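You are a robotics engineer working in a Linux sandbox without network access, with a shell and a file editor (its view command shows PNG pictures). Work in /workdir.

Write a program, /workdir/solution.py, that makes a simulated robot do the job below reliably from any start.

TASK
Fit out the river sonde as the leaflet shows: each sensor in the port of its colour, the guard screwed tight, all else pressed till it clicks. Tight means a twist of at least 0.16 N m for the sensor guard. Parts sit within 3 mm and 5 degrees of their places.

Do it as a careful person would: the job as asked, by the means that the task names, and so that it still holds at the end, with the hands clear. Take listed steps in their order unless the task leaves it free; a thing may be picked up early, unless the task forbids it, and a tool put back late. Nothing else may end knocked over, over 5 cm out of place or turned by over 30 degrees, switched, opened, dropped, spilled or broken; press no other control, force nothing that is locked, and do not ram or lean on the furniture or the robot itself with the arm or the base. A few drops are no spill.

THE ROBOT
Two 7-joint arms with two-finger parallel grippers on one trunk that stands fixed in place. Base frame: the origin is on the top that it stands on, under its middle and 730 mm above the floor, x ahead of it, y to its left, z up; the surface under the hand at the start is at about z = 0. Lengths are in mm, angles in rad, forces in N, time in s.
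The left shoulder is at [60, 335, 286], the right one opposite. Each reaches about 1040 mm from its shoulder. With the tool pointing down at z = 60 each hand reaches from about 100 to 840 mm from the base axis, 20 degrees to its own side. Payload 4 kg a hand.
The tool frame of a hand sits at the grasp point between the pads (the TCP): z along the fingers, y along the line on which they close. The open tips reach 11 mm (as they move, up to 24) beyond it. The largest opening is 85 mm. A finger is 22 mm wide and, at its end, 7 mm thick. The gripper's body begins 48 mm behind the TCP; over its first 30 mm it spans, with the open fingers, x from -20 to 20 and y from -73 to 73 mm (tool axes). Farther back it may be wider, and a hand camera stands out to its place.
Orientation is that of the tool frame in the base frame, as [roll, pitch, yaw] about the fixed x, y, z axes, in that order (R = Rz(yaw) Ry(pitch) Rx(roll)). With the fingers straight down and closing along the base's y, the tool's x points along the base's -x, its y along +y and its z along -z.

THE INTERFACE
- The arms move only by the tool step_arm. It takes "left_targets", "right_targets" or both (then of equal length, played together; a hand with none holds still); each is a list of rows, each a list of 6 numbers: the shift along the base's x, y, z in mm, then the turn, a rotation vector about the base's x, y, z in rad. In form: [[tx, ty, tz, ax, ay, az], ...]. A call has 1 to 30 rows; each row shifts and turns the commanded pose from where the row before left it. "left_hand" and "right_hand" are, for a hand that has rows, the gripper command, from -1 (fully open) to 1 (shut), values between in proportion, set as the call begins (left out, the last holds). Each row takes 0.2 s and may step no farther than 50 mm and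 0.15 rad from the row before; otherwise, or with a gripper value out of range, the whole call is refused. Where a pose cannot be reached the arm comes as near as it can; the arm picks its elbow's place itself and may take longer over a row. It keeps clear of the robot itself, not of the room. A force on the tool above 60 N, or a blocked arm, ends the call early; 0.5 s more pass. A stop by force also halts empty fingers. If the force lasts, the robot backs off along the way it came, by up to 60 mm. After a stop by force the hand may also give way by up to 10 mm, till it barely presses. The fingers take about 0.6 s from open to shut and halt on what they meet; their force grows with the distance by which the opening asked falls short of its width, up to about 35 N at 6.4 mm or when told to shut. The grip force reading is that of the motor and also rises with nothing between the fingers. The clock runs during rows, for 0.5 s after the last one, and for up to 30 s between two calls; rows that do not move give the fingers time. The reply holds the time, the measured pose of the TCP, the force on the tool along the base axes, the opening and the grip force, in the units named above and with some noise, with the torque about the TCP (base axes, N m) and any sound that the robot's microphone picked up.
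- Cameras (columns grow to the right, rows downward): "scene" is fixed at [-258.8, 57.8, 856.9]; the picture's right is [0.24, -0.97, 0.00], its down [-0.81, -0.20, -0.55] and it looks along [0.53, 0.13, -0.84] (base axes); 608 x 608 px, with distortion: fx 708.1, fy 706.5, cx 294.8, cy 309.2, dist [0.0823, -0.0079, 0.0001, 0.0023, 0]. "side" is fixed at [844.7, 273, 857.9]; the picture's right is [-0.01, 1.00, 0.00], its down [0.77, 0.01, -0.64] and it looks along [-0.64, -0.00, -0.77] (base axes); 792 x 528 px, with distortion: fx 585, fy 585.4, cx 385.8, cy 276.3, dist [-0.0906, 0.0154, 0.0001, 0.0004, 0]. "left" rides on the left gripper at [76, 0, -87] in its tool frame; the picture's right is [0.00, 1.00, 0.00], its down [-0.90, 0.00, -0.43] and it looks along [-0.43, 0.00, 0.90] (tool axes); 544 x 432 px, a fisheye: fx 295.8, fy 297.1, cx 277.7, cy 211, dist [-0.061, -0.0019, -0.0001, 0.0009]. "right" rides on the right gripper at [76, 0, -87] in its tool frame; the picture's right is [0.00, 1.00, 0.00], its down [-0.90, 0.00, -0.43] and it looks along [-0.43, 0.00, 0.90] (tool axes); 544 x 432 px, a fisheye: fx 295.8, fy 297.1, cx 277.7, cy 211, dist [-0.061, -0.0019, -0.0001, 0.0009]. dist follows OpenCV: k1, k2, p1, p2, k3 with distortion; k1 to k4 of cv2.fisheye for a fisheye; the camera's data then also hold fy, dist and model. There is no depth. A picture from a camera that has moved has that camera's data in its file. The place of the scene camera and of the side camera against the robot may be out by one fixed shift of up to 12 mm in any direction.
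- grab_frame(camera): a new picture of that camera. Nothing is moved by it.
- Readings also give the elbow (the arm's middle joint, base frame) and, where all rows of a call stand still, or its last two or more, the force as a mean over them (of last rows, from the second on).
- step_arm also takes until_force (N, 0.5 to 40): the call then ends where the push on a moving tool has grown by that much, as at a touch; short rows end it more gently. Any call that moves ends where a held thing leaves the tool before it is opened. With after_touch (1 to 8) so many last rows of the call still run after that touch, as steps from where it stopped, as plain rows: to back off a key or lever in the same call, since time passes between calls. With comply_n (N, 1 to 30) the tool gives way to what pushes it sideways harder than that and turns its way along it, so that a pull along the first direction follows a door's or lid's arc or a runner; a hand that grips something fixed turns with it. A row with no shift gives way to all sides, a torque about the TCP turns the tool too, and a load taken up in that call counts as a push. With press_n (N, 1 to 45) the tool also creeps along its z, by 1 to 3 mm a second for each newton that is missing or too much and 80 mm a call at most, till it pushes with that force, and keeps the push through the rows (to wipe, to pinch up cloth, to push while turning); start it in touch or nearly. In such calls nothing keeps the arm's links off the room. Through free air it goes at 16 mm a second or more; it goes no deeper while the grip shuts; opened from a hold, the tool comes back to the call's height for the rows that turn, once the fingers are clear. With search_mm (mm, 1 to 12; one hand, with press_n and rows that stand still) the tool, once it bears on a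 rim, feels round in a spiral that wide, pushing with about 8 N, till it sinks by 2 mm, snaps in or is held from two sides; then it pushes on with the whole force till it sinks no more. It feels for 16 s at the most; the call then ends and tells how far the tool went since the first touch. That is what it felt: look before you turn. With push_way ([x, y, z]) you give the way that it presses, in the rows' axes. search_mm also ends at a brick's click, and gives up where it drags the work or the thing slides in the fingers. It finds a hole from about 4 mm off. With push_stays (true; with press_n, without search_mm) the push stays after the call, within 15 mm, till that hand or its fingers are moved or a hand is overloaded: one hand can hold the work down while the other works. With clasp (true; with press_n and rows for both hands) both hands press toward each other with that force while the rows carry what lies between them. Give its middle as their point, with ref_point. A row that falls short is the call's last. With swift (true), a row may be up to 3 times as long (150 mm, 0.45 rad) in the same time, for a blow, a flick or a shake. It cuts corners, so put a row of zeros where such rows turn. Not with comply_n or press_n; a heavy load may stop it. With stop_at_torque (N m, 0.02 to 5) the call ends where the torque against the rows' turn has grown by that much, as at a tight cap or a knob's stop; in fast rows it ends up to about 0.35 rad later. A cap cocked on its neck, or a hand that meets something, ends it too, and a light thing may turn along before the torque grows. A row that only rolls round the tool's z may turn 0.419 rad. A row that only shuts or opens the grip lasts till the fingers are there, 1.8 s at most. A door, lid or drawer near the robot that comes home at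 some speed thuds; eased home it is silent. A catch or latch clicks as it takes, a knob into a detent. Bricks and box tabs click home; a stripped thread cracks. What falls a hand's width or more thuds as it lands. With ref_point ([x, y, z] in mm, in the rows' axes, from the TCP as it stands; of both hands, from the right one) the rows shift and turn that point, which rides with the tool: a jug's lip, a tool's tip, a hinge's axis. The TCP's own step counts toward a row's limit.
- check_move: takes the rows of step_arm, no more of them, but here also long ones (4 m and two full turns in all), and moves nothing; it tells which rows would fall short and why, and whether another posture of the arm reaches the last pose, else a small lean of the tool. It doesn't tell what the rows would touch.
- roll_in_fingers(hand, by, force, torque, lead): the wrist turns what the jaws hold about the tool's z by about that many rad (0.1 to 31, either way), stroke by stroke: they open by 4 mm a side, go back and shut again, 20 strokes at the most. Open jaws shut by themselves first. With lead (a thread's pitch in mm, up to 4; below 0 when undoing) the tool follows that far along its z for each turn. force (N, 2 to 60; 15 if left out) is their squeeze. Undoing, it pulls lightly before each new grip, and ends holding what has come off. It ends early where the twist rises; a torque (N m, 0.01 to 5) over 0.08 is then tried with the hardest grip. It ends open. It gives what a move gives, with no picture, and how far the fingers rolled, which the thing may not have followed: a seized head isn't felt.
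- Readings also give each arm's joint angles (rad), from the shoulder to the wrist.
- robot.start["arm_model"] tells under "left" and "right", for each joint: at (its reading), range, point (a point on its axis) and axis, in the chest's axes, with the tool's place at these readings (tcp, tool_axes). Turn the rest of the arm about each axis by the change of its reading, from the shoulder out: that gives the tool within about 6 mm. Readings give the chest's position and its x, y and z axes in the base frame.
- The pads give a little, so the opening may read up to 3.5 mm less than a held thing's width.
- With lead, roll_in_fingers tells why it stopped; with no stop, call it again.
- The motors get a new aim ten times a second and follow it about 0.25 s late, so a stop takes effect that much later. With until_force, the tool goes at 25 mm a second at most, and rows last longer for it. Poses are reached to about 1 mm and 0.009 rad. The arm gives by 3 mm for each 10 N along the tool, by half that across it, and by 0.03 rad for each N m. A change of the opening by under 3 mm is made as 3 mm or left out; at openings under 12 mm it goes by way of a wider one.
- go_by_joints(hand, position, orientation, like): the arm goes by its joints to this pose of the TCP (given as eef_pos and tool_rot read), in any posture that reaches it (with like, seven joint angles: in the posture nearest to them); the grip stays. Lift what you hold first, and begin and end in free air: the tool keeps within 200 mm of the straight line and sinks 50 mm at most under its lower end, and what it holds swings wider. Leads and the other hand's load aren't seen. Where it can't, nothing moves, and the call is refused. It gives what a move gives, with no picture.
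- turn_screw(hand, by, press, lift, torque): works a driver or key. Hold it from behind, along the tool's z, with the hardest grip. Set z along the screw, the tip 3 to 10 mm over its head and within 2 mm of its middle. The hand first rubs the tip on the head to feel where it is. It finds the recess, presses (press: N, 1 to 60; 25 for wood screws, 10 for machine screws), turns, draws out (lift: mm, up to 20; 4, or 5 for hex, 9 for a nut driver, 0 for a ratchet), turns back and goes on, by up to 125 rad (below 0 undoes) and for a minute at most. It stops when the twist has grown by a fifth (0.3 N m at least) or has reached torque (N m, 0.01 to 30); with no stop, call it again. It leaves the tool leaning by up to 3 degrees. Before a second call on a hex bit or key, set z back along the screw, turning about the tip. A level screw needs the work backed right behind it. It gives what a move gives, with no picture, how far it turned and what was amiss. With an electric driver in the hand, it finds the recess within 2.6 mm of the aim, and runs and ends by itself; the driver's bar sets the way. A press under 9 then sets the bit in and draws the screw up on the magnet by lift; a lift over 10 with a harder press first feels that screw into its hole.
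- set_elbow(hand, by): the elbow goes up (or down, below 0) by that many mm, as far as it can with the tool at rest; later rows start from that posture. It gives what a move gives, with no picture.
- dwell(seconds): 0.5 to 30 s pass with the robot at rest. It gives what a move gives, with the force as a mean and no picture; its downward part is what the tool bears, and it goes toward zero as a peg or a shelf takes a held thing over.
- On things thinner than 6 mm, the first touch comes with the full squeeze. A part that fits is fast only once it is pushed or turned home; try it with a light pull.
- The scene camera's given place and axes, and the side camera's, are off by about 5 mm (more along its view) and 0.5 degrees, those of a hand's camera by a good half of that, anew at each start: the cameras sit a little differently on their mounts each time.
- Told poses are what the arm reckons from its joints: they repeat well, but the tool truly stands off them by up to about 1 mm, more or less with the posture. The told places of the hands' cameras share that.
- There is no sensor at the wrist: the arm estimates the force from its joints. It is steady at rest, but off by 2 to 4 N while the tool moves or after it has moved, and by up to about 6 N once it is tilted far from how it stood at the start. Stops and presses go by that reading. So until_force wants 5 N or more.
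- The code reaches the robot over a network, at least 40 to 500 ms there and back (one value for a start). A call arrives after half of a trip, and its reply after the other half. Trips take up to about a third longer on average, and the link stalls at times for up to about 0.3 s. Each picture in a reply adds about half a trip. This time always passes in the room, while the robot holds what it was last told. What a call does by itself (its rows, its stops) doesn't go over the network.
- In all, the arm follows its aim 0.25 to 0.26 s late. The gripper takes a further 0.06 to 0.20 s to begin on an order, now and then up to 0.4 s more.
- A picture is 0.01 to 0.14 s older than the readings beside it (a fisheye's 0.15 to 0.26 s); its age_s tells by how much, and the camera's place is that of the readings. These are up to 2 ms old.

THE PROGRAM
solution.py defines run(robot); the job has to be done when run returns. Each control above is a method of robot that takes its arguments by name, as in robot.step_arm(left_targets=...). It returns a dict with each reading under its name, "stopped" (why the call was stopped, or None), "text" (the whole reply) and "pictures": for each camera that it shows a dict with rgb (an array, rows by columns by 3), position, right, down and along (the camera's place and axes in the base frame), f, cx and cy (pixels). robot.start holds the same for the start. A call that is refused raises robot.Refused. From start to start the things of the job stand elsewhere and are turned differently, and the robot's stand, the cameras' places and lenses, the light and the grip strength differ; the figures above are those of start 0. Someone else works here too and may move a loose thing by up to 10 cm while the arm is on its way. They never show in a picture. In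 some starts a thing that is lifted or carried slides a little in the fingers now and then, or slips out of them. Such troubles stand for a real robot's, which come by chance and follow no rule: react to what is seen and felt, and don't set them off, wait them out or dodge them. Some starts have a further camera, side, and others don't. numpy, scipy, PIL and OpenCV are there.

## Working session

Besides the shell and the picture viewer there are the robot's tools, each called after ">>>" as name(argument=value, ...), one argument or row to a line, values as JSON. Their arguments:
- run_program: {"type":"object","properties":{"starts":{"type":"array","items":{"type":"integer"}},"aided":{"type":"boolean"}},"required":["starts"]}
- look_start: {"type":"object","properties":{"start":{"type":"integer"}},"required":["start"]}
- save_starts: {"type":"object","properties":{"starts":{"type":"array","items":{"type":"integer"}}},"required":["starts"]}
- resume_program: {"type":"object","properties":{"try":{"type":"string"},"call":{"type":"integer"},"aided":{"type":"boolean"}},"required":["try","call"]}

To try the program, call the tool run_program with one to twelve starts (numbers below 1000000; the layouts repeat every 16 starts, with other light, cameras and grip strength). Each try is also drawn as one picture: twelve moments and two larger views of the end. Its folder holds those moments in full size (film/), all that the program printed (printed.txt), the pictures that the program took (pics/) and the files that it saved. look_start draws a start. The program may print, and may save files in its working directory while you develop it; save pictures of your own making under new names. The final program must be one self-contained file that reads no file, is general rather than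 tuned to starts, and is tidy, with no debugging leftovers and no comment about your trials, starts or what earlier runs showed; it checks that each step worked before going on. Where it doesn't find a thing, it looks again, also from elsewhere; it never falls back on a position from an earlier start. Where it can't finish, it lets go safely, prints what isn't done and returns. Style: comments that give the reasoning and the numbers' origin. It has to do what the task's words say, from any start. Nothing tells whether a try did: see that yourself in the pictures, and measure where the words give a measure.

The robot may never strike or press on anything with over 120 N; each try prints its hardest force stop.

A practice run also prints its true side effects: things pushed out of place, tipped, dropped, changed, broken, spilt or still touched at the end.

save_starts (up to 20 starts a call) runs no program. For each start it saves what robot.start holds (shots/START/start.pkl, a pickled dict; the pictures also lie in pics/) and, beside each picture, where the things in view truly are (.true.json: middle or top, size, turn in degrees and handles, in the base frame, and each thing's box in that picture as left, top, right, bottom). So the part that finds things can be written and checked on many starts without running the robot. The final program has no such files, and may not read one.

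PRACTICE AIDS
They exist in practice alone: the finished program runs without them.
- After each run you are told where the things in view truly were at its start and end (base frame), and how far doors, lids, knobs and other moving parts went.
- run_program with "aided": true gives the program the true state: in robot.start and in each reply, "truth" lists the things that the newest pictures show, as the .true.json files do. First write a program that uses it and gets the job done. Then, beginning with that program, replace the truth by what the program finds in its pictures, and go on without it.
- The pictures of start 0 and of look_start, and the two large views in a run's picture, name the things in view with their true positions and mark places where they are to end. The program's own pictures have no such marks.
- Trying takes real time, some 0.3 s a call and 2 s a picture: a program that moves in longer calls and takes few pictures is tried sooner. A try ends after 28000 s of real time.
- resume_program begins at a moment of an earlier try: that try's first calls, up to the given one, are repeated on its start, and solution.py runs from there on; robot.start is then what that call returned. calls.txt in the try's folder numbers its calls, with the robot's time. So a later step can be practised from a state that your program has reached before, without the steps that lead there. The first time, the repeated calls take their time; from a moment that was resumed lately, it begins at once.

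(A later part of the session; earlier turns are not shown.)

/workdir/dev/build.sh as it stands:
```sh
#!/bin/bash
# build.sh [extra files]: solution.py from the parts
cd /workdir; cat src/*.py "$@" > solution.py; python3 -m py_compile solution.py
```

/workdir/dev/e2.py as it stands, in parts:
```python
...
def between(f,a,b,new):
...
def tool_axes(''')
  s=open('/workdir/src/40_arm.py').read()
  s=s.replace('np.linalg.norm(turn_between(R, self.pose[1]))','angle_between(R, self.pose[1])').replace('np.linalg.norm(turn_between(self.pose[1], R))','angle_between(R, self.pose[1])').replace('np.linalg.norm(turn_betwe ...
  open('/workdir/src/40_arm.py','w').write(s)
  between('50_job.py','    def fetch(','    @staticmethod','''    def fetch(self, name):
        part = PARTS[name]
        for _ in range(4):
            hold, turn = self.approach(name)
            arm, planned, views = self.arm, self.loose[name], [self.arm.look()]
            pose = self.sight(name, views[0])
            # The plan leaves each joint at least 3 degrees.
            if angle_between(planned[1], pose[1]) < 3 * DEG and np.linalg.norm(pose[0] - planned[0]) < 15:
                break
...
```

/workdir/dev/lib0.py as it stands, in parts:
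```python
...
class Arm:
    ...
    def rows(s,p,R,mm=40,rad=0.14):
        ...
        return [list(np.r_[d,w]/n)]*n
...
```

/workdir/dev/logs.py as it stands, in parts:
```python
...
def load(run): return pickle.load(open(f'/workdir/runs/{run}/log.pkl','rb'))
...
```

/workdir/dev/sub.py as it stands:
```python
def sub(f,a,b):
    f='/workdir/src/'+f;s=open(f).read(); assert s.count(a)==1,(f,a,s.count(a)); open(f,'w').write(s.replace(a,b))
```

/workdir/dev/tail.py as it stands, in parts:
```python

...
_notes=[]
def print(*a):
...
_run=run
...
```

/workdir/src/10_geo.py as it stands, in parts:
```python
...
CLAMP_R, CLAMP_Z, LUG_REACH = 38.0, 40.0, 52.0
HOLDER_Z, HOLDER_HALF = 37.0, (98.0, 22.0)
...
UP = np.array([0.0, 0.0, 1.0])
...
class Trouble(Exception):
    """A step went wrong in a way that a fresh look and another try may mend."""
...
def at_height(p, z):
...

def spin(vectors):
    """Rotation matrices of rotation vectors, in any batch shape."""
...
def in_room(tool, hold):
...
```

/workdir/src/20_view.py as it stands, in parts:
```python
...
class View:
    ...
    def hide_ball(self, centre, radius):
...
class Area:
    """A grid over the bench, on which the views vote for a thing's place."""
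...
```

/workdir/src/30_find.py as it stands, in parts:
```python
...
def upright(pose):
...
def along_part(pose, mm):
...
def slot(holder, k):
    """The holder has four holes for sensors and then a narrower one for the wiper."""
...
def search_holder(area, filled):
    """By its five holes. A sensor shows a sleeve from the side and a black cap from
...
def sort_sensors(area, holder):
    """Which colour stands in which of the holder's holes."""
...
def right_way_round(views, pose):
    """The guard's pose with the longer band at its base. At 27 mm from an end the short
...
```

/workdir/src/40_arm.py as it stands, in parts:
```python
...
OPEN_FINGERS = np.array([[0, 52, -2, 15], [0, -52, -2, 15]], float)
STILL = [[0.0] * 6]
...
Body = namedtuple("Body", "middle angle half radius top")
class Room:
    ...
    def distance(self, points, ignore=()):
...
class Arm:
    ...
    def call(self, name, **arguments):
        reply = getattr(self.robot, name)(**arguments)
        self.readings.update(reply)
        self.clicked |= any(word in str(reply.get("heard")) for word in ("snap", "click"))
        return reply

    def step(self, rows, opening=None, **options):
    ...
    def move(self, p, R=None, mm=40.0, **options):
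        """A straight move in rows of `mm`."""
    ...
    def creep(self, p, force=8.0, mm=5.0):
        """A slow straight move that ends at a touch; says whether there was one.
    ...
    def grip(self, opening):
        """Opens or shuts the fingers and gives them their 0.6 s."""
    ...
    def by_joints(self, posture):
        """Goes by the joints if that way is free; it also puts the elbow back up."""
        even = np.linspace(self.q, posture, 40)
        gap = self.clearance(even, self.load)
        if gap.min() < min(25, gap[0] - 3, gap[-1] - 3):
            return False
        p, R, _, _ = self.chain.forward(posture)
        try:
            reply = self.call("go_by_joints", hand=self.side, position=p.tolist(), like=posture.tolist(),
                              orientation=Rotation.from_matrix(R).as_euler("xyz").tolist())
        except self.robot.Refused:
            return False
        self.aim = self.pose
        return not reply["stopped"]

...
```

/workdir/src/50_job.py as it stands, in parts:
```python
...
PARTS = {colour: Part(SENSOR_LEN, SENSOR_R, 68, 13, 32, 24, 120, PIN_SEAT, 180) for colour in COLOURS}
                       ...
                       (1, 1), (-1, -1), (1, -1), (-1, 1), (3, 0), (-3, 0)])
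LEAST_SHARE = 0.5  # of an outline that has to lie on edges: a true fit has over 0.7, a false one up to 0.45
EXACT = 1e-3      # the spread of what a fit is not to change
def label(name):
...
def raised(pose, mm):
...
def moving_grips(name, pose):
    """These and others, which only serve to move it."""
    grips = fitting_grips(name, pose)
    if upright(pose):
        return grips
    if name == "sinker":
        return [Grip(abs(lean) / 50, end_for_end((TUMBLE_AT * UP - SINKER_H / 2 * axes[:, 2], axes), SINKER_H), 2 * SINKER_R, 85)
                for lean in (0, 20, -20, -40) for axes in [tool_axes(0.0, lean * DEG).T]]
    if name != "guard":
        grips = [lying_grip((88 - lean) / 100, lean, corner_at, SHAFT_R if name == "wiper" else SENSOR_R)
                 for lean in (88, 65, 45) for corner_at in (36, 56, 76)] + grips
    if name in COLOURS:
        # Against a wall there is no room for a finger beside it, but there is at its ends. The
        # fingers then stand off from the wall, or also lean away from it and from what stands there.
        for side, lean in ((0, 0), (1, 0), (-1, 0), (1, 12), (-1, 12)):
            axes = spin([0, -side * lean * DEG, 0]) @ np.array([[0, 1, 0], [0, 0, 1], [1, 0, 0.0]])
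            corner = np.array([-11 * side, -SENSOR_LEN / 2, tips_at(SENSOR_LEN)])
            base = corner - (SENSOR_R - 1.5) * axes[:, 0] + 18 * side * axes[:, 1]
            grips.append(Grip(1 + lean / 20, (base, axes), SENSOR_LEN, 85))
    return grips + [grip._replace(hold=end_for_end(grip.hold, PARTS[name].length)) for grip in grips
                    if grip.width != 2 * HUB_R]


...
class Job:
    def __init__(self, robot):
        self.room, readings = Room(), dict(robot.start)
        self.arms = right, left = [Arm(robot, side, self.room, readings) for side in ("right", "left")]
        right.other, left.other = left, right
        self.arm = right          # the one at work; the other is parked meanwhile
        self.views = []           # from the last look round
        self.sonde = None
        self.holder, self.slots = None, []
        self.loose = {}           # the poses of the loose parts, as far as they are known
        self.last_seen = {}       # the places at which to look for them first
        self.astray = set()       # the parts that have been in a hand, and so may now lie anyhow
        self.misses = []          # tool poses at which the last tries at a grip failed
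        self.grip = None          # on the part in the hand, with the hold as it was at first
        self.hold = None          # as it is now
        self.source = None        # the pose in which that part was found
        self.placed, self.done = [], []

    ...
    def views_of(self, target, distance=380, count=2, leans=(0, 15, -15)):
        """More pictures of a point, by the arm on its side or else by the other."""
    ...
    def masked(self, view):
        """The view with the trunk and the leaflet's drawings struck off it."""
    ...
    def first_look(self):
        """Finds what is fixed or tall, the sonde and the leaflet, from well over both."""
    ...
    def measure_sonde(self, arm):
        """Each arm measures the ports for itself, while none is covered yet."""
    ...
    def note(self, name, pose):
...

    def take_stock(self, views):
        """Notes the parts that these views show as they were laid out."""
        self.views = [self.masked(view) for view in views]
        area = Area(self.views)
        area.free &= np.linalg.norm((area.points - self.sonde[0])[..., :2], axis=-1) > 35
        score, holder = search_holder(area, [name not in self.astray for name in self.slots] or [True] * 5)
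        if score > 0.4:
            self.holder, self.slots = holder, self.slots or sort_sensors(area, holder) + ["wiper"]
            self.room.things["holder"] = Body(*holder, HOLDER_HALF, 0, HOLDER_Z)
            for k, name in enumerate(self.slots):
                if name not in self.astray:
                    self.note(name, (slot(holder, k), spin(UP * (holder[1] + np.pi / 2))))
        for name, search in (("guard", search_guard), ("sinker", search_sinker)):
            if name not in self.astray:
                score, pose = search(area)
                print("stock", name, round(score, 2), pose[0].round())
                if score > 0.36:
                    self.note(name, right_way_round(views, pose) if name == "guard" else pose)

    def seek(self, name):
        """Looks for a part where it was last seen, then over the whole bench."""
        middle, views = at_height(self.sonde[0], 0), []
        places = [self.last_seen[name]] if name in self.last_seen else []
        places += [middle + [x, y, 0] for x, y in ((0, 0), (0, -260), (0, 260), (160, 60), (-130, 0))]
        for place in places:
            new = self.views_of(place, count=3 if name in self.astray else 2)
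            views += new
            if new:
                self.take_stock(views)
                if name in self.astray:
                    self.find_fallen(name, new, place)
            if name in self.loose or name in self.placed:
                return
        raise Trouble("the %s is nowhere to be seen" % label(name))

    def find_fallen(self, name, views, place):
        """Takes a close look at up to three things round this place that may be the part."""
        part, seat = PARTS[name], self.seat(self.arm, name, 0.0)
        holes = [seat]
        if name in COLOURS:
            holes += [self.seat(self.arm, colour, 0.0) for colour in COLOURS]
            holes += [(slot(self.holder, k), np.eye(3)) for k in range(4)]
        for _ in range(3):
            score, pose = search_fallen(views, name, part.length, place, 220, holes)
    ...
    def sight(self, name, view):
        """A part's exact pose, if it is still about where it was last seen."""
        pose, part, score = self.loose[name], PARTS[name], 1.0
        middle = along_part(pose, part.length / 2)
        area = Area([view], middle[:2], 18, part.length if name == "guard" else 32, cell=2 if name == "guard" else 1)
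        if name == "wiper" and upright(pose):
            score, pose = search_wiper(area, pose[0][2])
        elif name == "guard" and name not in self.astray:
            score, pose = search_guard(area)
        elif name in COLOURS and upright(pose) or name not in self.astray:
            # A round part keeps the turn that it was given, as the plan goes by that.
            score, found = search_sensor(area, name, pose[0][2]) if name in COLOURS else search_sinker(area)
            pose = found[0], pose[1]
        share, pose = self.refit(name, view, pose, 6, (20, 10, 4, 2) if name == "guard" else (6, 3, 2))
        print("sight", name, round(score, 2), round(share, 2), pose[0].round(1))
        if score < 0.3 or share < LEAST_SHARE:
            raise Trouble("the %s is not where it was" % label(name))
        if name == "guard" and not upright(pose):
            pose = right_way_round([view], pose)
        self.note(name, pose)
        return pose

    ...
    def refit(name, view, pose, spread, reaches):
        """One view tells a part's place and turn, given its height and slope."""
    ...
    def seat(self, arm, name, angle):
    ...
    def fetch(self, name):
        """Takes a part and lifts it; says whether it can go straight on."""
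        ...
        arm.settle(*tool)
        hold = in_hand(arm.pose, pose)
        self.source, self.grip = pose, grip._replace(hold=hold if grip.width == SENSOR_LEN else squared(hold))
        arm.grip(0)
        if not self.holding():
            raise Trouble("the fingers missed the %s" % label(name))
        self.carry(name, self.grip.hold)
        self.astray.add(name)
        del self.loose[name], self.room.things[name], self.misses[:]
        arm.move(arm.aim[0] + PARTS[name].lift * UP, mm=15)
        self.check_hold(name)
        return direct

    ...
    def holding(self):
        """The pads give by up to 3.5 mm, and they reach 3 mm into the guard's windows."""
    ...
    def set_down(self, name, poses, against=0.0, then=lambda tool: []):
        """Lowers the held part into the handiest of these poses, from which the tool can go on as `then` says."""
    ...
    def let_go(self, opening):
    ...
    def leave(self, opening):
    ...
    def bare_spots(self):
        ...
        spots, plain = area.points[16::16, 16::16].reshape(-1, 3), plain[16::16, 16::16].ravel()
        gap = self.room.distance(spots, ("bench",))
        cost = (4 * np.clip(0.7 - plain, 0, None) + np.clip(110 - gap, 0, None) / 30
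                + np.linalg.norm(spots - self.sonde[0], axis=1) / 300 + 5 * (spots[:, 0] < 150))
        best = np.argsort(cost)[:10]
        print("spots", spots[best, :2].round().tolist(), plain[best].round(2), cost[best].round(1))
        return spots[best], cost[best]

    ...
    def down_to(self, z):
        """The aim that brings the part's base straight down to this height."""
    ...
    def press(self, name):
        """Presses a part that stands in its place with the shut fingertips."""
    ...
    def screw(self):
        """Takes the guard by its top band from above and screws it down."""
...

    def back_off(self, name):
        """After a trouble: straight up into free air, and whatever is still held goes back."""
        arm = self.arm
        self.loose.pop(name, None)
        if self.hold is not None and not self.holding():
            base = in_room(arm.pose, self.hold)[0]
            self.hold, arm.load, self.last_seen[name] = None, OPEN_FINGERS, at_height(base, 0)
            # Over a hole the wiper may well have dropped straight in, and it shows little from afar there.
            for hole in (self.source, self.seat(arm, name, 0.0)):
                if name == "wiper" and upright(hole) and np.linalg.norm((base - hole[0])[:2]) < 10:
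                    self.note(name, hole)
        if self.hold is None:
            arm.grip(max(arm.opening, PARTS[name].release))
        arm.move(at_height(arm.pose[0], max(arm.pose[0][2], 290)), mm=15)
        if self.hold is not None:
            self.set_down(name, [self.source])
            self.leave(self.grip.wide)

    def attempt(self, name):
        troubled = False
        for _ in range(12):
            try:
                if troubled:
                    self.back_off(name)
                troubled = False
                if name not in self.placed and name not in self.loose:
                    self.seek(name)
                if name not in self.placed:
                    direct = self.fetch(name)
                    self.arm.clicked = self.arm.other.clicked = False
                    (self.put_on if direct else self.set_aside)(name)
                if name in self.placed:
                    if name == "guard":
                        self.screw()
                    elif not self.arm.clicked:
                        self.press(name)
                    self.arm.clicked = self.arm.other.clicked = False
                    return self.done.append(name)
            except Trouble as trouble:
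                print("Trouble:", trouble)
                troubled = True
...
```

```bash
cd /workdir/dev; export OMP_NUM_THREADS=1; python3 - <<'E'
import pickle,numpy as np
LAY=pickle.load(open('layouts.pkl','rb'))
for k in range(16):
    L=LAY[k];m=L['sonde'][0][:2]
    print(k,[int(np.linalg.norm(p[:2]-m)) for p in (L['holder'][0],L['guard'][0]+61*L['guard'][1][:,2],L['sinker'][0])],end='; ')
E
python3 - <<'E'
from sub import sub
from e2 import between
between('50_job.py','    def take_stock(','    def find_fallen(','''    def take_stock(self, views):
        """Notes the parts that these views show as they were laid out. It takes
        a better match to move a thing that is known than to find one that isn't."""
        self.views = [self.masked(view) for view in views]
        area = Area(self.views, self.sonde[0][:2], WORK_RADIUS)
        away = np.linalg.norm((area.points - self.sonde[0])[..., :2], axis=-1)
        area.free &= (away > CLAMP_R) & (away < WORK_RADIUS)
        score, holder = search_holder(area, [name not in self.astray for name in self.slots] or [True] * 5)
        print("stock holder", round(score, 2), holder[0].round())
        missing = not self.slots or any(name not in self.loose and name not in self.astray for name in self.slots)
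        if score > (0.4 if missing else 0.6):
            self.holder, self.slots = holder, self.slots or sort_sensors(area, holder) + ["wiper"]
            self.room.things["holder"] = Body(*holder, HOLDER_HALF, 0, HOLDER_Z)
            for k, name in enumerate(self.slots):
                if name not in self.astray:
                    self.note(name, (slot(holder, k), spin(UP * (holder[1] + np.pi / 2))))
        for name, search in (("guard", search_guard), ("sinker", search_sinker)):
            if name not in self.astray:
                score, pose = search(area)
                print("stock", name, round(score, 2), pose[0].round())
                if score > (0.6 if name in self.loose else 0.36):
                    self.note(name, right_way_round(views, pose) if name == "guard" else pose)

    def seek(self, name):
        """Looks for a part where it was last seen, then over the whole bench. Whatever
        has twice been taken for it in vain is left out of the search for once."""
        middle, views = at_height(self.sonde[0], 0), []
        places = [self.last_seen[name]] if name in self.last_seen else []
        places += [middle + [x, y, 0] for x, y in ((0, 0), (0, -260), (0, 260), (160, 60), (-130, 0))]
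        decoys = [a for a, b in itertools.combinations(self.in_vain, 2) if np.linalg.norm(a - b) < 20]
        for place in places:
            new = self.views_of(place, count=3 if name in self.astray else 2)
            for view, decoy in itertools.product(new, decoys):
                view.hide_ball(decoy, 40)
            views += new
            if new:
                self.take_stock(views)
                if name in self.astray:
                    self.find_fallen(name, new, place)
            if name in self.loose or name in self.placed:
                return
        self.in_vain.clear()
        raise Trouble("the %s is nowhere to be seen" % label(name))

''')
sub('50_job.py','''LEAST_SHARE = 0.5 ''','''WORK_RADIUS = 450.0  # the parts are laid out within 330 mm of the sonde, and may be moved by 100
LEAST_SHARE = 0.5 ''')
sub('50_job.py','''        self.misses = []          # tool poses''','''        self.in_vain = []         # places at which the part next in turn could not be got
        self.misses = []          # tool poses''')
sub('50_job.py','del self.loose[name], self.room.things[name], self.misses[:]','del self.loose[name], self.room.things[name], self.misses[:], self.in_vain[:]')
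sub('50_job.py','''        share, pose = self.refit(name, view, pose, 6, (20, 10, 4, 2) if name == "guard" else (6, 3, 2))
''','''        # What lies may have rolled on a little.
        rolls = (0,) if upright(pose) or name not in self.astray else (0, 7, -7, 14, -14, 21, -21)
        share, pose = max((self.refit(name, view, (pose[0] + roll * pose[1][:, 1], pose[1]), 6,
                                      (20, 10, 4, 2) if name == "guard" else (6, 3, 2)) for roll in rolls), key=lambda f: f[0])
''')
sub('50_job.py','((0, 0), (1, 0), (-1, 0), (1, 12), (-1, 12)):','((0, 0), (1, 0), (-1, 0), (1, 12), (-1, 12), (1, 26), (-1, 26)):')
sub('50_job.py','''        best = np.argsort(cost)[:10]
        print("spots", spots[best, :2].round().tolist(), plain[best].round(2), cost[best].round(1))''','''        best = np.argsort(cost)[:30]
        print("spots", spots[best[:4], :2].round().tolist(), plain[best[::5]].round(2), cost[best[::5]].round(1))''')
sub('50_job.py','''        gap = self.room.distance(spots, ("bench",))
        cost = (4 * np.clip(0.7 - plain, 0, None) + np.clip(110 - gap, 0, None) / 30
                + np.linalg.norm(spots - self.sonde[0], axis=1) / 300 + 5 * (spots[:, 0] < 150))''','''        gap = self.room.distance(spots, ("bench",))
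        # An arm is handiest some 420 mm from its shoulder's column.
        reach = np.linalg.norm((spots - self.arm.chain.shoulder)[:, :2], axis=1)
        cost = (4 * np.clip(0.7 - plain, 0, None) + np.clip(110 - gap, 0, None) / 30 + np.abs(reach - 420) / 200
                + np.linalg.norm(spots - self.sonde[0], axis=1) / 300 + 5 * (spots[:, 0] < 150) + 10 * (gap < 55))''')
between('50_job.py','    def back_off(','',"""    def back_off(self, name):
        \"\"\"After a trouble: straight up into free air, and whatever is still held goes back.\"\"\"
        arm = self.arm
        if name in self.loose:
            self.in_vain.append(along_part(self.loose.pop(name), PARTS[name].length / 2))
        if self.hold is not None and not self.holding():
            base = in_room(arm.pose, self.hold)[0]
            self.hold, arm.load, self.last_seen[name] = None, OPEN_FINGERS, at_height(base, 0)
            # Over a hole the wiper may well have dropped straight in, and it shows little from afar there.
            for hole in (self.source, self.seat(arm, name, 0.0)):
                if name == "wiper" and upright(hole) and np.linalg.norm((base - hole[0])[:2]) < 10:
                    self.note(name, hole)
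        if self.hold is None:
            arm.grip(max(arm.opening, PARTS[name].release))
        arm.move(at_height(arm.pose[0], max(arm.pose[0][2], 290)), mm=15)
        if self.hold is not None:
            self.set_down(name, [self.source])
            self.leave(self.grip.wide)

    def advance(self, name):
        \"\"\"Takes a part as far as one grip can, and says whether it is then fitted.\"\"\"
        if name not in self.placed and name not in self.loose:
            self.seek(name)
        if name not in self.placed:
            direct = self.fetch(name)
            self.arm.clicked = self.arm.other.clicked = False
            (self.put_on if direct else self.set_aside)(name)
        if name not in self.placed:
            return False
        if name == "guard":
            self.screw()
        elif not self.arm.clicked:
            self.press(name)
        self.arm.clicked = self.arm.other.clicked = False
        return True

    def attempt(self, name):
        troubled = False
        for _ in range(ROUNDS):
            try:
                if troubled:
                    self.back_off(name)
                troubled = False
                if self.advance(name):
                    return self.done.append(name)
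            except Trouble as trouble:
                print("Trouble:", trouble)
                troubled = True
        self.give_up(name)
        raise Trouble("the %s could not be fitted" % label(name))

    def give_up(self, name):
        \"\"\"Leaves the hand empty and clear. A part that can't go back is lowered onto what is beneath it.\"\"\"
        try:
            self.back_off(name)
        except Trouble:
            if self.hold is not None:
                self.arm.creep(self.down_to(0))
                self.let_go(self.grip.wide)
                self.arm.move(*raised(self.arm.aim, 100))

    def work(self):
        views = self.first_look()
        for arm in self.arms[::-1]:
            views += self.measure_sonde(arm)
        self.take_stock(views)
        for name in PARTS:
            self.attempt(name)
        self.arm.move(*raised(self.arm.aim, 60))


def run(robot):
    job = Job(robot)
    try:
        job.work()
    except Trouble as trouble:
        print("Stopped:", trouble)
    left = [label(name) for name in PARTS if name not in job.done]
    print("Not fitted: " + ", ".join(left) if left else "The sonde is fitted out.")
""")
sub('50_job.py','''WORK_RADIUS =''','''ROUNDS = 16       # of seeking, taking and putting on, for one part
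WORK_RADIUS =''')
sub('40_arm.py','''        reply = getattr(self.robot, name)(**arguments)
''','''        try:
            reply = getattr(self.robot, name)(**arguments)
        except self.robot.Refused as refusal:
            raise Trouble("the robot refused %s: %s" % (name, refusal))
''')
sub('40_arm.py','''                              orientation=Rotation.from_matrix(R).as_euler("xyz").tolist())
        except self.robot.Refused:''','''                              orientation=Rotation.from_matrix(R).as_euler("xyz").tolist())
        except Trouble:''')
E
./build.sh dev/tail.py; time python3 k3.py 48 yellow green
```

```text
0 [180, 139, 247]; 1 [162, 168, 223]; 2 [207, 210, 227]; 3 [249, 185, 156]; 4 [103, 246, 226]; 5 [251, 112, 210]; 6 [217, 132, 158]; 7 [249, 133, 236]; 8 [124, 160, 216]; 9 [185, 148, 144]; 10 [223, 121, 378]; 11 [220, 326, 106]; 12 [231, 169, 226]; 13 [133, 102, 244]; 14 [203, 162, 170]; 15 [212, 141, 251]; yellow DEAEAAD-DAEEEEDADEEEDDADDAAD-AAEAEADDEEEEDDA-D-E {'D': 15, 'A': 13, 'E': 16, '-': 4}
green DEAEDAA-DA-E-EAADEEEDAADAAAA-AAEAAAEDEEEEDDA-D-E {'D': 10, 'A': 18, 'E': 14, '-': 6}
real	1m9.507s
user	2m5.866s
sys	0m1.213s
```

```bash
cd /workdir/dev; export OMP_NUM_THREADS=1; python3 - <<'E'
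from sub import sub
sub('50_job.py','WORK_RADIUS = 450.0  # the parts are laid out within 330 mm of the sonde, and may be moved by 100','WORK_RADIUS = 490.0  # the parts are laid out within 390 mm of the sonde, and may be moved by 100')
E
cat > drop.py <<'E'

# ---- development only: drops parts once each, somewhere on their way ----
_DROP=DROPLIST
_N={'optical sensor':'yellow','turbidity sensor':'red','pH sensor':'blue','conductivity sensor':'green','sensor wiper':'wiper','sensor guard':'guard','steel sinker':'sinker'}
_put=Job.put_on;_ff=Job.find_fallen
def _put_on(self,name):
    if not hasattr(self,'_g'):
        self._g=np.random.default_rng(int(abs(sum(self.arm.robot.start['left_eef_pos']))*1000+self.views[0].f[0]*100));self._left=list(_DROP)
    if name in self._left:
        self._left.remove(name);arm=self.arm;st=arm.step
        def cut(rows,opening=None,**k):
            n=int(self._g.integers(0,max(len(rows)-1,1))); del arm.step
            if n: st(rows[:n])
            st(rows[n:n+3],opening=PARTS[name].wide); st(STILL*6)
            print("drop",name,n,len(rows),arm.pose[0].round())
            raise Trouble("dropped "+name)
        arm.step=cut
    try: _put(self,name)
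    finally: self.arm.__dict__.pop('step',None)
def _find(self,name,*a):
    _ff(self,name,*a)
    T=[t for t in self.arm.readings.get('truth',[]) if _N.get(t['name'])==name]
    print('truth',name,[(t['centre'],t['yaw'],t['tilt']) for t in T])
Job.put_on=_put_on;Job.find_fallen=_find
E
cat > mkdrop.sh <<'E'
#!/bin/bash
# mkdrop.sh name name ...
cd /workdir; L=$(python3 -c "import sys;print(sys.argv[1:])" "$@"); sed "s/DROPLIST/$L/" dev/drop.py > /tmp/drop_x.py; dev/build.sh dev/tail.py /tmp/drop_x.py
E
chmod +x mkdrop.sh; ./build.sh dev/tail.py; python3 kin.py 0:16; ./mkdrop.sh red green sinker
```

```text
0 ok  ye:r re:l bl:l gr:l wi:r gu:l si:r t=416 jumps=2 cpu=21 
1 ok  ye:r re:r bl:r gr:r wi:r gu:l si:l t=362 jumps=2 cpu=17 
2 ok  ye:r re:r bl:r gr:r wi:r gu:l si:l t=376 jumps=2 cpu=20 
3 ok  ye:r re:r bl:l gr:l wi:l gu:l si:l t=378 jumps=2 cpu=16 
4 ok  ye:r re:r bl:r gr:r wi:r gu:l si:l t=367 jumps=2 cpu=22 
5 ok  ye:r re:r bl:r gr:r wi:r gu:r si:l t=397 jumps=3 cpu=20 
6 ok  ye:r re:l bl:l gr:l wi:l gu:l si:r t=400 jumps=3 cpu=15 
7 ok  ye:l re:l bl:l gr:l wi:l gu:l si:l t=373 jumps=2 cpu=17 
8 ok  ye:r re:r bl:r gr:r wi:r gu:l si:r t=384 jumps=3 cpu=16 
9 ok  ye:r re:r bl:r gr:r wi:r gu:r si:l t=368 jumps=3 cpu=15 
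10 ok  ye:r re:r bl:r gr:l wi:r gu:r si:l t=412 jumps=2 cpu=19 
11 ok  ye:r re:r bl:r gr:r wi:r gu:l si:l t=364 jumps=2 cpu=14 
12 ok  ye:r re:r bl:r gr:r wi:r gu:l si:l t=390 jumps=4 cpu=17 
13 ok  ye:r re:r bl:r gr:r wi:r gu:r si:r t=355 jumps=2 cpu=14 
14 ok  ye:r re:r bl:r gr:r wi:r gu:l si:l t=395 jumps=2 cpu=16 
15 ok  ye:r re:r bl:r gr:r wi:r gu:r si:l t=358 jumps=2 cpu=14 
```

>>> run_program(
  starts=[0,1,2,3,4,5],
  aided=true,
)

```text
start 0: the program ran to its end; ended at 1338 s after 651 calls; force stops 0; side effects: none; picture: runs/023_start0/film.png
truly, at the start (base frame, mm): pH sensor middle [385.0, 262.0, 47.0], turned -141.0 degrees; conductivity sensor middle [447.0, 312.0, 47.0], turned -141.0 degrees; optical sensor middle [354.0, 236.0, 47.0], turned -141.0 degrees; turbidity sensor middle [416.0, 287.0, 47.0], turned -141.0 degrees; sensor wiper middle [328.0, 205.0, 58.0], turned -141.0 degrees; sensor guard middle [242.0, -20.0, 29.0], turned 90.0 degrees; steel sinker middle [37.0, 138.0, 13.0], turned -8.0 degrees; sonde leaflet middle [530.0, -27.0, 133.0], turned -127.0 degrees; sensor holder middle [385.0, 262.0, 19.0], turned -141.0 degrees
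truly, at the end (base frame, mm): pH sensor middle [283.0, 129.0, 113.0], turned 119.0 degrees; conductivity sensor middle [267.0, 113.0, 113.0], turned -146.0 degrees; optical sensor middle [283.0, 98.0, 113.0], turned -121.0 degrees; turbidity sensor middle [298.0, 113.0, 113.0], turned 70.0 degrees; sensor wiper middle [288.0, 108.0, 124.0], turned -135.0 degrees; sensor guard middle [283.0, 113.0, 129.0], turned 44.0 degrees; steel sinker middle [283.0, 113.0, 195.0], turned -152.0 degrees; sensor holder middle [385.0, 262.0, 19.0], turned -141.0 degrees; sonde leaflet middle [530.0, -27.0, 133.0], turned -127.0 degrees
Trouble: dropped red
Trouble: the part slipped out of the left hand
Trouble: dropped green
Trouble: the fingers met something on their way to the green sensor
Trouble: the part slipped out of the right hand
Trouble: the part slipped out of the left hand
Trouble: dropped sinker
The sonde is fitted out.

start 1: the program ran to its end; ended at 1026 s after 445 calls; force stops 0; side effects: none; picture: runs/023_start1/film.png
truly, at the start (base frame, mm): pH sensor middle [310.0, 187.0, 47.0], turned -68.0 degrees; conductivity sensor middle [280.0, 261.0, 47.0], turned -68.0 degrees; optical sensor middle [325.0, 150.0, 47.0], turned -68.0 degrees; turbidity sensor middle [295.0, 224.0, 47.0], turned -68.0 degrees; sensor wiper middle [347.0, 117.0, 58.0], turned -68.0 degrees; sensor guard middle [157.0, -95.0, 29.0], turned 34.0 degrees; steel sinker middle [374.0, -169.0, 13.0], turned 127.0 degrees; sonde leaflet middle [572.0, 60.0, 133.0], turned -91.0 degrees; sensor holder middle [310.0, 187.0, 19.0], turned -68.0 degrees
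truly, at the end (base frame, mm): pH sensor middle [259.0, 41.0, 113.0], turned -27.0 degrees; conductivity sensor middle [259.0, 19.0, 113.0], turned -73.0 degrees; optical sensor middle [281.0, 19.0, 113.0], turned -135.0 degrees; turbidity sensor middle [281.0, 41.0, 113.0], turned -146.0 degrees; sensor wiper middle [277.0, 30.0, 124.0], turned -89.0 degrees; sensor guard middle [270.0, 30.0, 129.0], turned 59.0 degrees; steel sinker middle [270.0, 30.0, 195.0], turned 104.0 degrees; sensor holder middle [310.0, 187.0, 19.0], turned -68.0 degrees; sonde leaflet middle [572.0, 60.0, 133.0], turned -91.0 degrees
Trouble: dropped red
Trouble: dropped green
Trouble: dropped sinker
The sonde is fitted out.

start 2: the program ran to its end; ended at 1006 s after 566 calls; force stops 0; side effects: none; picture: runs/023_start2/film.png
truly, at the start (base frame, mm): pH sensor middle [234.0, 239.0, 47.0], turned -69.0 degrees; conductivity sensor middle [205.0, 314.0, 47.0], turned -69.0 degrees; optical sensor middle [248.0, 202.0, 47.0], turned -69.0 degrees; turbidity sensor middle [219.0, 276.0, 47.0], turned -69.0 degrees; sensor wiper middle [270.0, 168.0, 58.0], turned -69.0 degrees; sensor guard middle [85.0, -130.0, 29.0], turned 178.0 degrees; steel sinker middle [283.0, -187.0, 13.0], turned 151.0 degrees; sonde leaflet middle [485.0, -50.0, 133.0], turned -87.0 degrees; seal packet middle [540.0, 490.0, 20.0], turned -86.0 degrees; sensor holder middle [234.0, 239.0, 19.0], turned -69.0 degrees
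truly, at the end (base frame, mm): pH sensor middle [209.0, 41.0, 113.0], turned -31.0 degrees; conductivity sensor middle [353.0, 307.0, 6.0], turned -180.0 degrees; optical sensor middle [231.0, 19.0, 113.0], turned -121.0 degrees; turbidity sensor middle [231.0, 41.0, 113.0], turned -160.0 degrees; sensor wiper middle [271.0, 168.0, 58.0], turned -79.0 degrees; sensor guard middle [85.0, -130.0, 29.0], turned 178.0 degrees; steel sinker middle [283.0, -187.0, 13.0], turned 151.0 degrees; sensor holder middle [234.0, 239.0, 19.0], turned -69.0 degrees; seal packet middle [540.0, 490.0, 20.0], turned -86.0 degrees; sonde leaflet middle [485.0, -50.0, 133.0], turned -87.0 degrees
Trouble: dropped red
Trouble: dropped green
Stopped: the green sensor could not be fitted
Not fitted: green sensor, wiper, guard, sinker

start 3: the program ran to its end; ended at 960 s after 560 calls; force stops 0; side effects: none; picture: runs/023_start3/film.png
truly, at the start (base frame, mm): pH sensor middle [312.0, 111.0, 47.0], turned -64.0 degrees; conductivity sensor middle [277.0, 183.0, 47.0], turned -64.0 degrees; optical sensor middle [330.0, 75.0, 47.0], turned -64.0 degrees; turbidity sensor middle [295.0, 147.0, 47.0], turned -64.0 degrees; sensor wiper middle [354.0, 43.0, 58.0], turned -64.0 degrees; sensor guard middle [294.0, -291.0, 29.0], turned -119.0 degrees; steel sinker middle [68.0, -160.0, 13.0], turned 168.0 degrees; sonde leaflet middle [498.0, -172.0, 133.0], turned -87.0 degrees; sensor holder middle [312.0, 111.0, 19.0], turned -64.0 degrees; seal packet middle [540.0, 340.0, 20.0], turned -86.0 degrees
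truly, at the end (base frame, mm): pH sensor middle [209.0, -109.0, 113.0], turned -30.0 degrees; conductivity sensor middle [207.0, 13.0, 6.0], turned -30.0 degrees; optical sensor middle [231.0, -131.0, 113.0], turned -136.0 degrees; turbidity sensor middle [231.0, -109.0, 113.0], turned -51.0 degrees; sensor wiper middle [354.0, 43.0, 58.0], turned -64.0 degrees; sensor guard middle [294.0, -291.0, 29.0], turned -119.0 degrees; steel sinker middle [68.0, -160.0, 13.0], turned 168.0 degrees; sensor holder middle [312.0, 111.0, 19.0], turned -64.0 degrees; sonde leaflet middle [498.0, -172.0, 133.0], turned -87.0 degrees
Trouble: dropped red
Trouble: the green sensor is not where it was
Trouble: dropped green
Trouble: the part slipped out of the left hand
Stopped: the green sensor could not be fitted
Not fitted: green sensor, wiper, guard, sinker

start 4: the program ran to its end; ended at 1770 s after 790 calls; force stops 0; side effects: none; picture: runs/023_start4/film.png
truly, at the start (base frame, mm): pH sensor middle [239.0, 145.0, 47.0], turned -117.0 degrees; conductivity sensor middle [276.0, 217.0, 47.0], turned -117.0 degrees; optical sensor middle [221.0, 110.0, 47.0], turned -117.0 degrees; turbidity sensor middle [258.0, 181.0, 47.0], turned -117.0 degrees; sensor wiper middle [210.0, 71.0, 58.0], turned -117.0 degrees; sensor guard middle [220.0, -146.0, 29.0], turned 52.0 degrees; steel sinker middle [419.0, -123.0, 13.0], turned -40.0 degrees; sonde leaflet middle [583.0, 12.0, 133.0], turned -92.0 degrees; sensor holder middle [239.0, 145.0, 19.0], turned -117.0 degrees; seal packet middle [640.0, 540.0, 20.0], turned -86.0 degrees
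truly, at the end (base frame, mm): pH sensor middle [309.0, 91.0, 113.0], turned -46.0 degrees; conductivity sensor middle [309.0, 69.0, 113.0], turned 140.0 degrees; optical sensor middle [331.0, 69.0, 113.0], turned -106.0 degrees; turbidity sensor middle [331.0, 91.0, 113.0], turned -39.0 degrees; sensor wiper middle [327.0, 80.0, 124.0], turned -90.0 degrees; sensor guard middle [320.0, 80.0, 129.0], turned -74.0 degrees; steel sinker middle [320.0, 80.0, 195.0], turned -62.0 degrees; sensor holder middle [239.0, 146.0, 19.0], turned -117.0 degrees; sonde leaflet middle [607.0, 15.0, 133.0], turned -89.0 degrees
Trouble: dropped red
Trouble: dropped green
Trouble: the guard is not where it was
Trouble: dropped sinker
Trouble: the sinker is nowhere to be seen
The sonde is fitted out.

start 5: the program ran to its end; ended at 1404 s after 674 calls; force stops 0; side effects: none; picture: runs/023_start5/film.png
truly, at the start (base frame, mm): pH sensor middle [195.0, 330.0, 47.0], turned -98.0 degrees; conductivity sensor middle [207.0, 409.0, 47.0], turned -98.0 degrees; optical sensor middle [190.0, 291.0, 47.0], turned -98.0 degrees; turbidity sensor middle [201.0, 370.0, 47.0], turned -98.0 degrees; sensor wiper middle [192.0, 250.0, 58.0], turned -98.0 degrees; sensor guard middle [184.0, -26.0, 29.0], turned -178.0 degrees; steel sinker middle [198.0, -129.0, 13.0], turned -156.0 degrees; sonde leaflet middle [437.0, 183.0, 133.0], turned -79.0 degrees; seal packet middle [540.0, 540.0, 20.0], turned -86.0 degrees; sensor holder middle [195.0, 330.0, 19.0], turned -98.0 degrees
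truly, at the end (base frame, mm): pH sensor middle [209.0, 91.0, 113.0], turned 27.0 degrees; conductivity sensor middle [209.0, 69.0, 113.0], turned 148.0 degrees; optical sensor middle [231.0, 69.0, 113.0], turned -73.0 degrees; turbidity sensor middle [231.0, 91.0, 113.0], turned -102.0 degrees; sensor wiper middle [227.0, 80.0, 124.0], turned -91.0 degrees; sensor guard middle [184.0, -70.0, 29.0], turned -85.0 degrees; steel sinker middle [198.0, -129.0, 13.0], turned -156.0 degrees; sensor holder middle [195.0, 330.0, 19.0], turned -98.0 degrees; sonde leaflet middle [437.0, 183.0, 133.0], turned -79.0 degrees
Trouble: dropped red
Trouble: dropped green
Trouble: neither arm can take the guard
Trouble: neither arm can take the guard
Trouble: the guard is not where it was
Trouble: the guard is not where it was
Trouble: neither arm can take the guard
Trouble: the guard is nowhere to be seen
Trouble: neither arm can take the guard
Trouble: neither arm can take the guard
Trouble: the guard is not where it was
Trouble: the guard is not where it was
Trouble: the guard is nowhere to be seen
Trouble: neither arm can take the guard
Trouble: neither arm can take the guard
Trouble: the guard is not where it was
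Trouble: the guard is not where it was
Trouble: the guard is nowhere to be seen
Stopped: the guard could not be fitted
Not fitted: guard, sinker
```

```bash
cd /workdir; for s in 0 2 3; do echo == $s; grep -v '^[0-9]* \(stock\|hold\|touch\|push\|roll\|tight\|spots\)' runs/023_start$s/notes.txt | awk '$1>60' | cut -c1-130 | head -62; done
```

```text
== 0
79 sight red 0.82 0.92 [415.6 286.8   7. ]
82 close red left 0.95 True 0.0 12.0
92 drop red 11 17 [319. 131. 254.]
92 Trouble: dropped red
106 far red 0.99 [489. 123.  11.]
119 near red [0.99] [491.  124.7   6.6] [-0.15 -0.99 -0.  ]
119 truth red [([492.0, 124.0, 6.0], 171.0, 90)]
124 sight red 1.0 1.0 [497.7 163.7   6. ]
127 close red left 1.0 False 0.23 12.0
145 sight red 1.0 1.0 [534.  421.1   6. ]
148 close red left 1.0 True 0.28 12.0
157 Trouble: the part slipped out of the left hand
171 far red 1.0 [564. 391.   7.]
184 near red [0.98] [563.7 392.9   6.5] [ 0.56 -0.83 -0.  ]
184 truth red [([565.0, 393.0, 6.0], -146.0, 90)]
188 sight red 1.0 1.0 [541.3 425.7   6. ]
191 close red left 0.98 True 0.28 12.0
218 sight blue 0.83 0.85 [384.5 261.5   7. ]
221 close blue left 0.79 True 0.0 12.0
248 sight green 0.67 0.85 [446.9 311.8   7. ]
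251 close green left 0.95 True 0.17 12.0
264 drop green 20 42 [371. 182. 300.]
264 Trouble: dropped green
278 far green 0.98 [415. 233.   9.]
290 near green [0.87] [415.  232.6   6.7] [ 0.68  0.73 -0.01]
290 truth green [([416.0, 233.0, 6.0], 137.0, 90)]
295 sight green 1.0 1.0 [387.6 203.    6. ]
298 close green left 1.0 False 0.0 12.0
303 Trouble: the fingers met something on their way to the green sensor
317 far green 0.98 [416. 232.  10.]
330 near green [0.87] [414.9 232.8   6.4] [ 0.68  0.73 -0.  ]
330 truth green [([416.0, 233.0, 6.0], 137.0, 90)]
334 sight green 1.0 1.0 [387.  203.7   6. ]
337 close green left 1.0 False 1.0 80.0
359 sight green 1.0 1.0 [449.6 456.6   6. ]
362 close green right 1.0 True 0.43 12.0
373 Trouble: the part slipped out of the right hand
390 far green 0.61 [165. 499.   1.]
402 near green [0.93] [172.1 491.9   6.5] [-0.63  0.78 -0.  ]
402 truth green [([172.0, 493.0, 6.0], 39.0, 90)]
407 sight green 1.0 0.98 [197.6 461.5   6. ]
410 close green left 0.96 True 0.58 12.0
415 Trouble: the part slipped out of the left hand
430 far green 0.98 [173. 494.   9.]
442 near green [0.96] [171.4 492.9   6.9] [-0.63  0.78  0.  ]
442 truth green [([171.0, 494.0, 6.0], 39.0, 90)]
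447 sight green 1.0 0.98 [196.5 462.5   6. ]
450 close green left 0.96 True 0.58 12.0
490 sight wiper 0.62 0.97 [322.5 211.9   7. ]
493 close wiper left 0.92 True 0.0 14.0
516 sight guard 0.69 0.89 [241.3 -80.   29. ]
521 sight guard 0.83 0.98 [241.5 -81.   29. ]
524 close guard left 0.97 True 0.0 58.0
554 guard 0.52 [282.3 113.2  69.1]
562 sight sinker 0.75 0.83 [ 36.9 137.6   0. ]
565 close sinker right 0.9 True 0.0 58.0
578 drop sinker 24 36 [220. 131. 301.]
578 Trouble: dropped sinker
595 far sinker 0.9 [137. 172.  15.]
608 near sinker [0.98 0.98 0.54 0.53] [137.6 172.8  13.5] [ 0.   -0.01  1.  ]
608 truth sinker [([138.0, 173.0, 13.0], -138.0, 0)]
615 sight sinker 1.0 0.95 [137.5 172.3   0. ]
== 2
76 sight red 0.8 0.9 [218.5 276.    7. ]
79 close red right 0.95 True 0.0 12.0
89 drop red 16 19 [230.  40. 261.]
89 Trouble: dropped red
104 far red 1.0 [274. 126.  11.]
120 near red [0.95] [273.5 127.4   5.8] [ 0.97 -0.23  0.01]
120 truth red [([274.0, 128.0, 6.0], -103.0, 90)]
125 sight red 1.0 0.96 [234.9 135.3   6. ]
128 close red left 0.96 True 0.28 12.0
166 sight blue 0.83 0.9 [233.5 238.5   7. ]
169 close blue right 0.87 True 0.0 12.0
194 sight green 0.75 0.92 [204.7 313.4   7. ]
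197 close green right 0.95 True 0.17 12.0
210 drop green 14 74 [209. 282. 300.]
210 Trouble: dropped green
229 far green 0.91 [152. 269.   9.]
241 near green [0.98] [153.3 268.9   5.5] [-0.92 -0.38  0.  ]
241 truth green [([153.0, 268.0, 6.0], -67.0, 90)]
250 sight green 1.0 1.0 [189.3 284.    6. ]
253 close green right 1.0 False 0.0 12.0
275 sight green 1.0 1.0 [353.5 265.9   6. ]
278 close green right 1.0 False 0.0 12.0
294 sight green 1.0 0.98 [350.8 266.1   6. ]
297 close green right 0.98 False 0.0 12.0
313 sight green 1.0 1.0 [351.5 265.9   6. ]
316 close green right 1.0 False 0.0 12.0
337 sight green 1.0 1.0 [352.2 266.6   6. ]
340 close green right 1.0 False 0.0 12.0
360 sight green 1.0 1.0 [352.5 265.    6. ]
363 close green right 1.0 False 0.0 12.0
384 sight green 1.0 0.98 [351.6 265.5   6. ]
387 close green right 0.98 False 0.0 12.0
405 sight green 1.0 1.0 [352.6 265.    6. ]
408 close green right 1.0 False 0.0 12.0
424 sight green 1.0 1.0 [352.  265.5   6. ]
427 close green right 1.0 False 0.0 12.0
447 sight green 1.0 1.0 [351.8 265.2   6. ]
450 close green right 1.0 False 0.0 12.0
465 sight green 1.0 1.0 [352.2 265.6   6. ]
468 close green right 1.0 False 0.0 12.0
485 sight green 1.0 1.0 [351.9 265.5   6. ]
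488 close green right 0.98 False 0.0 12.0
506 sight green 1.0 1.0 [353.4 266.1   6. ]
509 close green right 0.98 False 0.0 12.0
526 sight green 1.0 1.0 [349.2 267.3   6. ]
529 close green right 0.98 False 0.0 12.0
546 sight green 1.0 1.0 [346.9 265.6   6. ]
549 close green right 0.98 False 0.0 12.0
566 Stopped: the green sensor could not be fitted
566 Not fitted: green sensor, wiper, guard, sinker
== 3
78 sight red 0.83 0.87 [294.1 146.7   7. ]
81 close red right 0.87 True 0.0 12.0
90 drop red 6 24 [282.  42. 239.]
90 Trouble: dropped red
105 far red 1.0 [291.  27.   4.]
117 near red [0.99] [291.5  27.9   6.3] [ 0.12 -0.99 -0.01]
117 truth red [([292.0, 27.0, 6.0], 7.0, 90)]
121 sight red 1.0 0.9 [287.   67.6   6. ]
124 close red right 0.98 True 0.28 12.0
155 sight blue 0.86 0.87 [312.  111.3   7. ]
158 close blue left 0.95 True 0.0 12.0
184 sight green 0.77 0.38 [275.5 183.1   7. ]
184 Trouble: the green sensor is not where it was
198 sight green 0.78 0.87 [277.2 183.8   7. ]
201 close green left 0.87 True 0.17 12.0
214 drop green 21 38 [270. -33. 300.]
214 Trouble: dropped green
229 far green 0.98 [267. -31.  10.]
242 near green [0.99] [267.1 -31.3  10.4] [-0.36 -0.92  0.14]
242 truth green [([267.0, -32.0, 10.0], -32.0, 82)]
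246 sight green 1.0 1.0 [281.9   5.8   4.7]
249 close green left 0.98 False 0.0 12.0
268 sight green 1.0 1.0 [422.9 236.    6. ]
271 close green left 0.98 False 0.0 12.0
292 sight green 1.0 1.0 [431.  239.6   6. ]
295 close green left 0.94 False 0.0 12.0
308 sight green 1.0 0.96 [426.6 237.    6. ]
311 close green left 1.0 False 0.0 12.0
330 sight green 1.0 1.0 [430.2 238.6   6. ]
333 close green left 0.94 False 0.0 12.0
353 sight green 1.0 0.96 [431.4 239.6   6. ]
356 close green left 0.84 False 0.0 12.0
370 sight green 1.0 0.94 [427.7 238.4   6. ]
373 close green left 0.96 False 0.0 12.0
389 sight green 1.0 0.96 [426.9 238.8   6. ]
392 close green left 0.96 False 0.0 12.0
412 sight green 1.0 0.94 [428.7 238.9   6. ]
415 close green left 0.96 False 0.0 12.0
432 sight green 1.0 1.0 [423.  234.5   6. ]
435 close green left 1.0 False 0.0 12.0
443 Trouble: the part slipped out of the left hand
458 far green 0.99 [440. 199.   9.]
472 near green [0.93] [439.7 199.5   6.3] [ 0.48 -0.88  0.  ]
472 truth green [([440.0, 199.0, 6.0], 29.0, 90)]
476 sight green 1.0 0.98 [420.3 235.4   6. ]
479 close green left 0.86 False 0.0 12.0
496 sight green 1.0 1.0 [189.1 -23.1   6. ]
499 close green left 0.98 False 0.0 12.0
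518 sight green 1.0 1.0 [193.8 -31.2   6. ]
522 sight green 1.0 1.0 [193.6 -31.1   6. ]
525 close green left 0.98 False 0.0 12.0
541 sight green 1.0 1.0 [187.4 -22.    6. ]
544 close green left 0.98 False 0.0 12.0
560 Stopped: the green sensor could not be fitted
560 Not fitted: green sensor, wiper, guard, sinker
```

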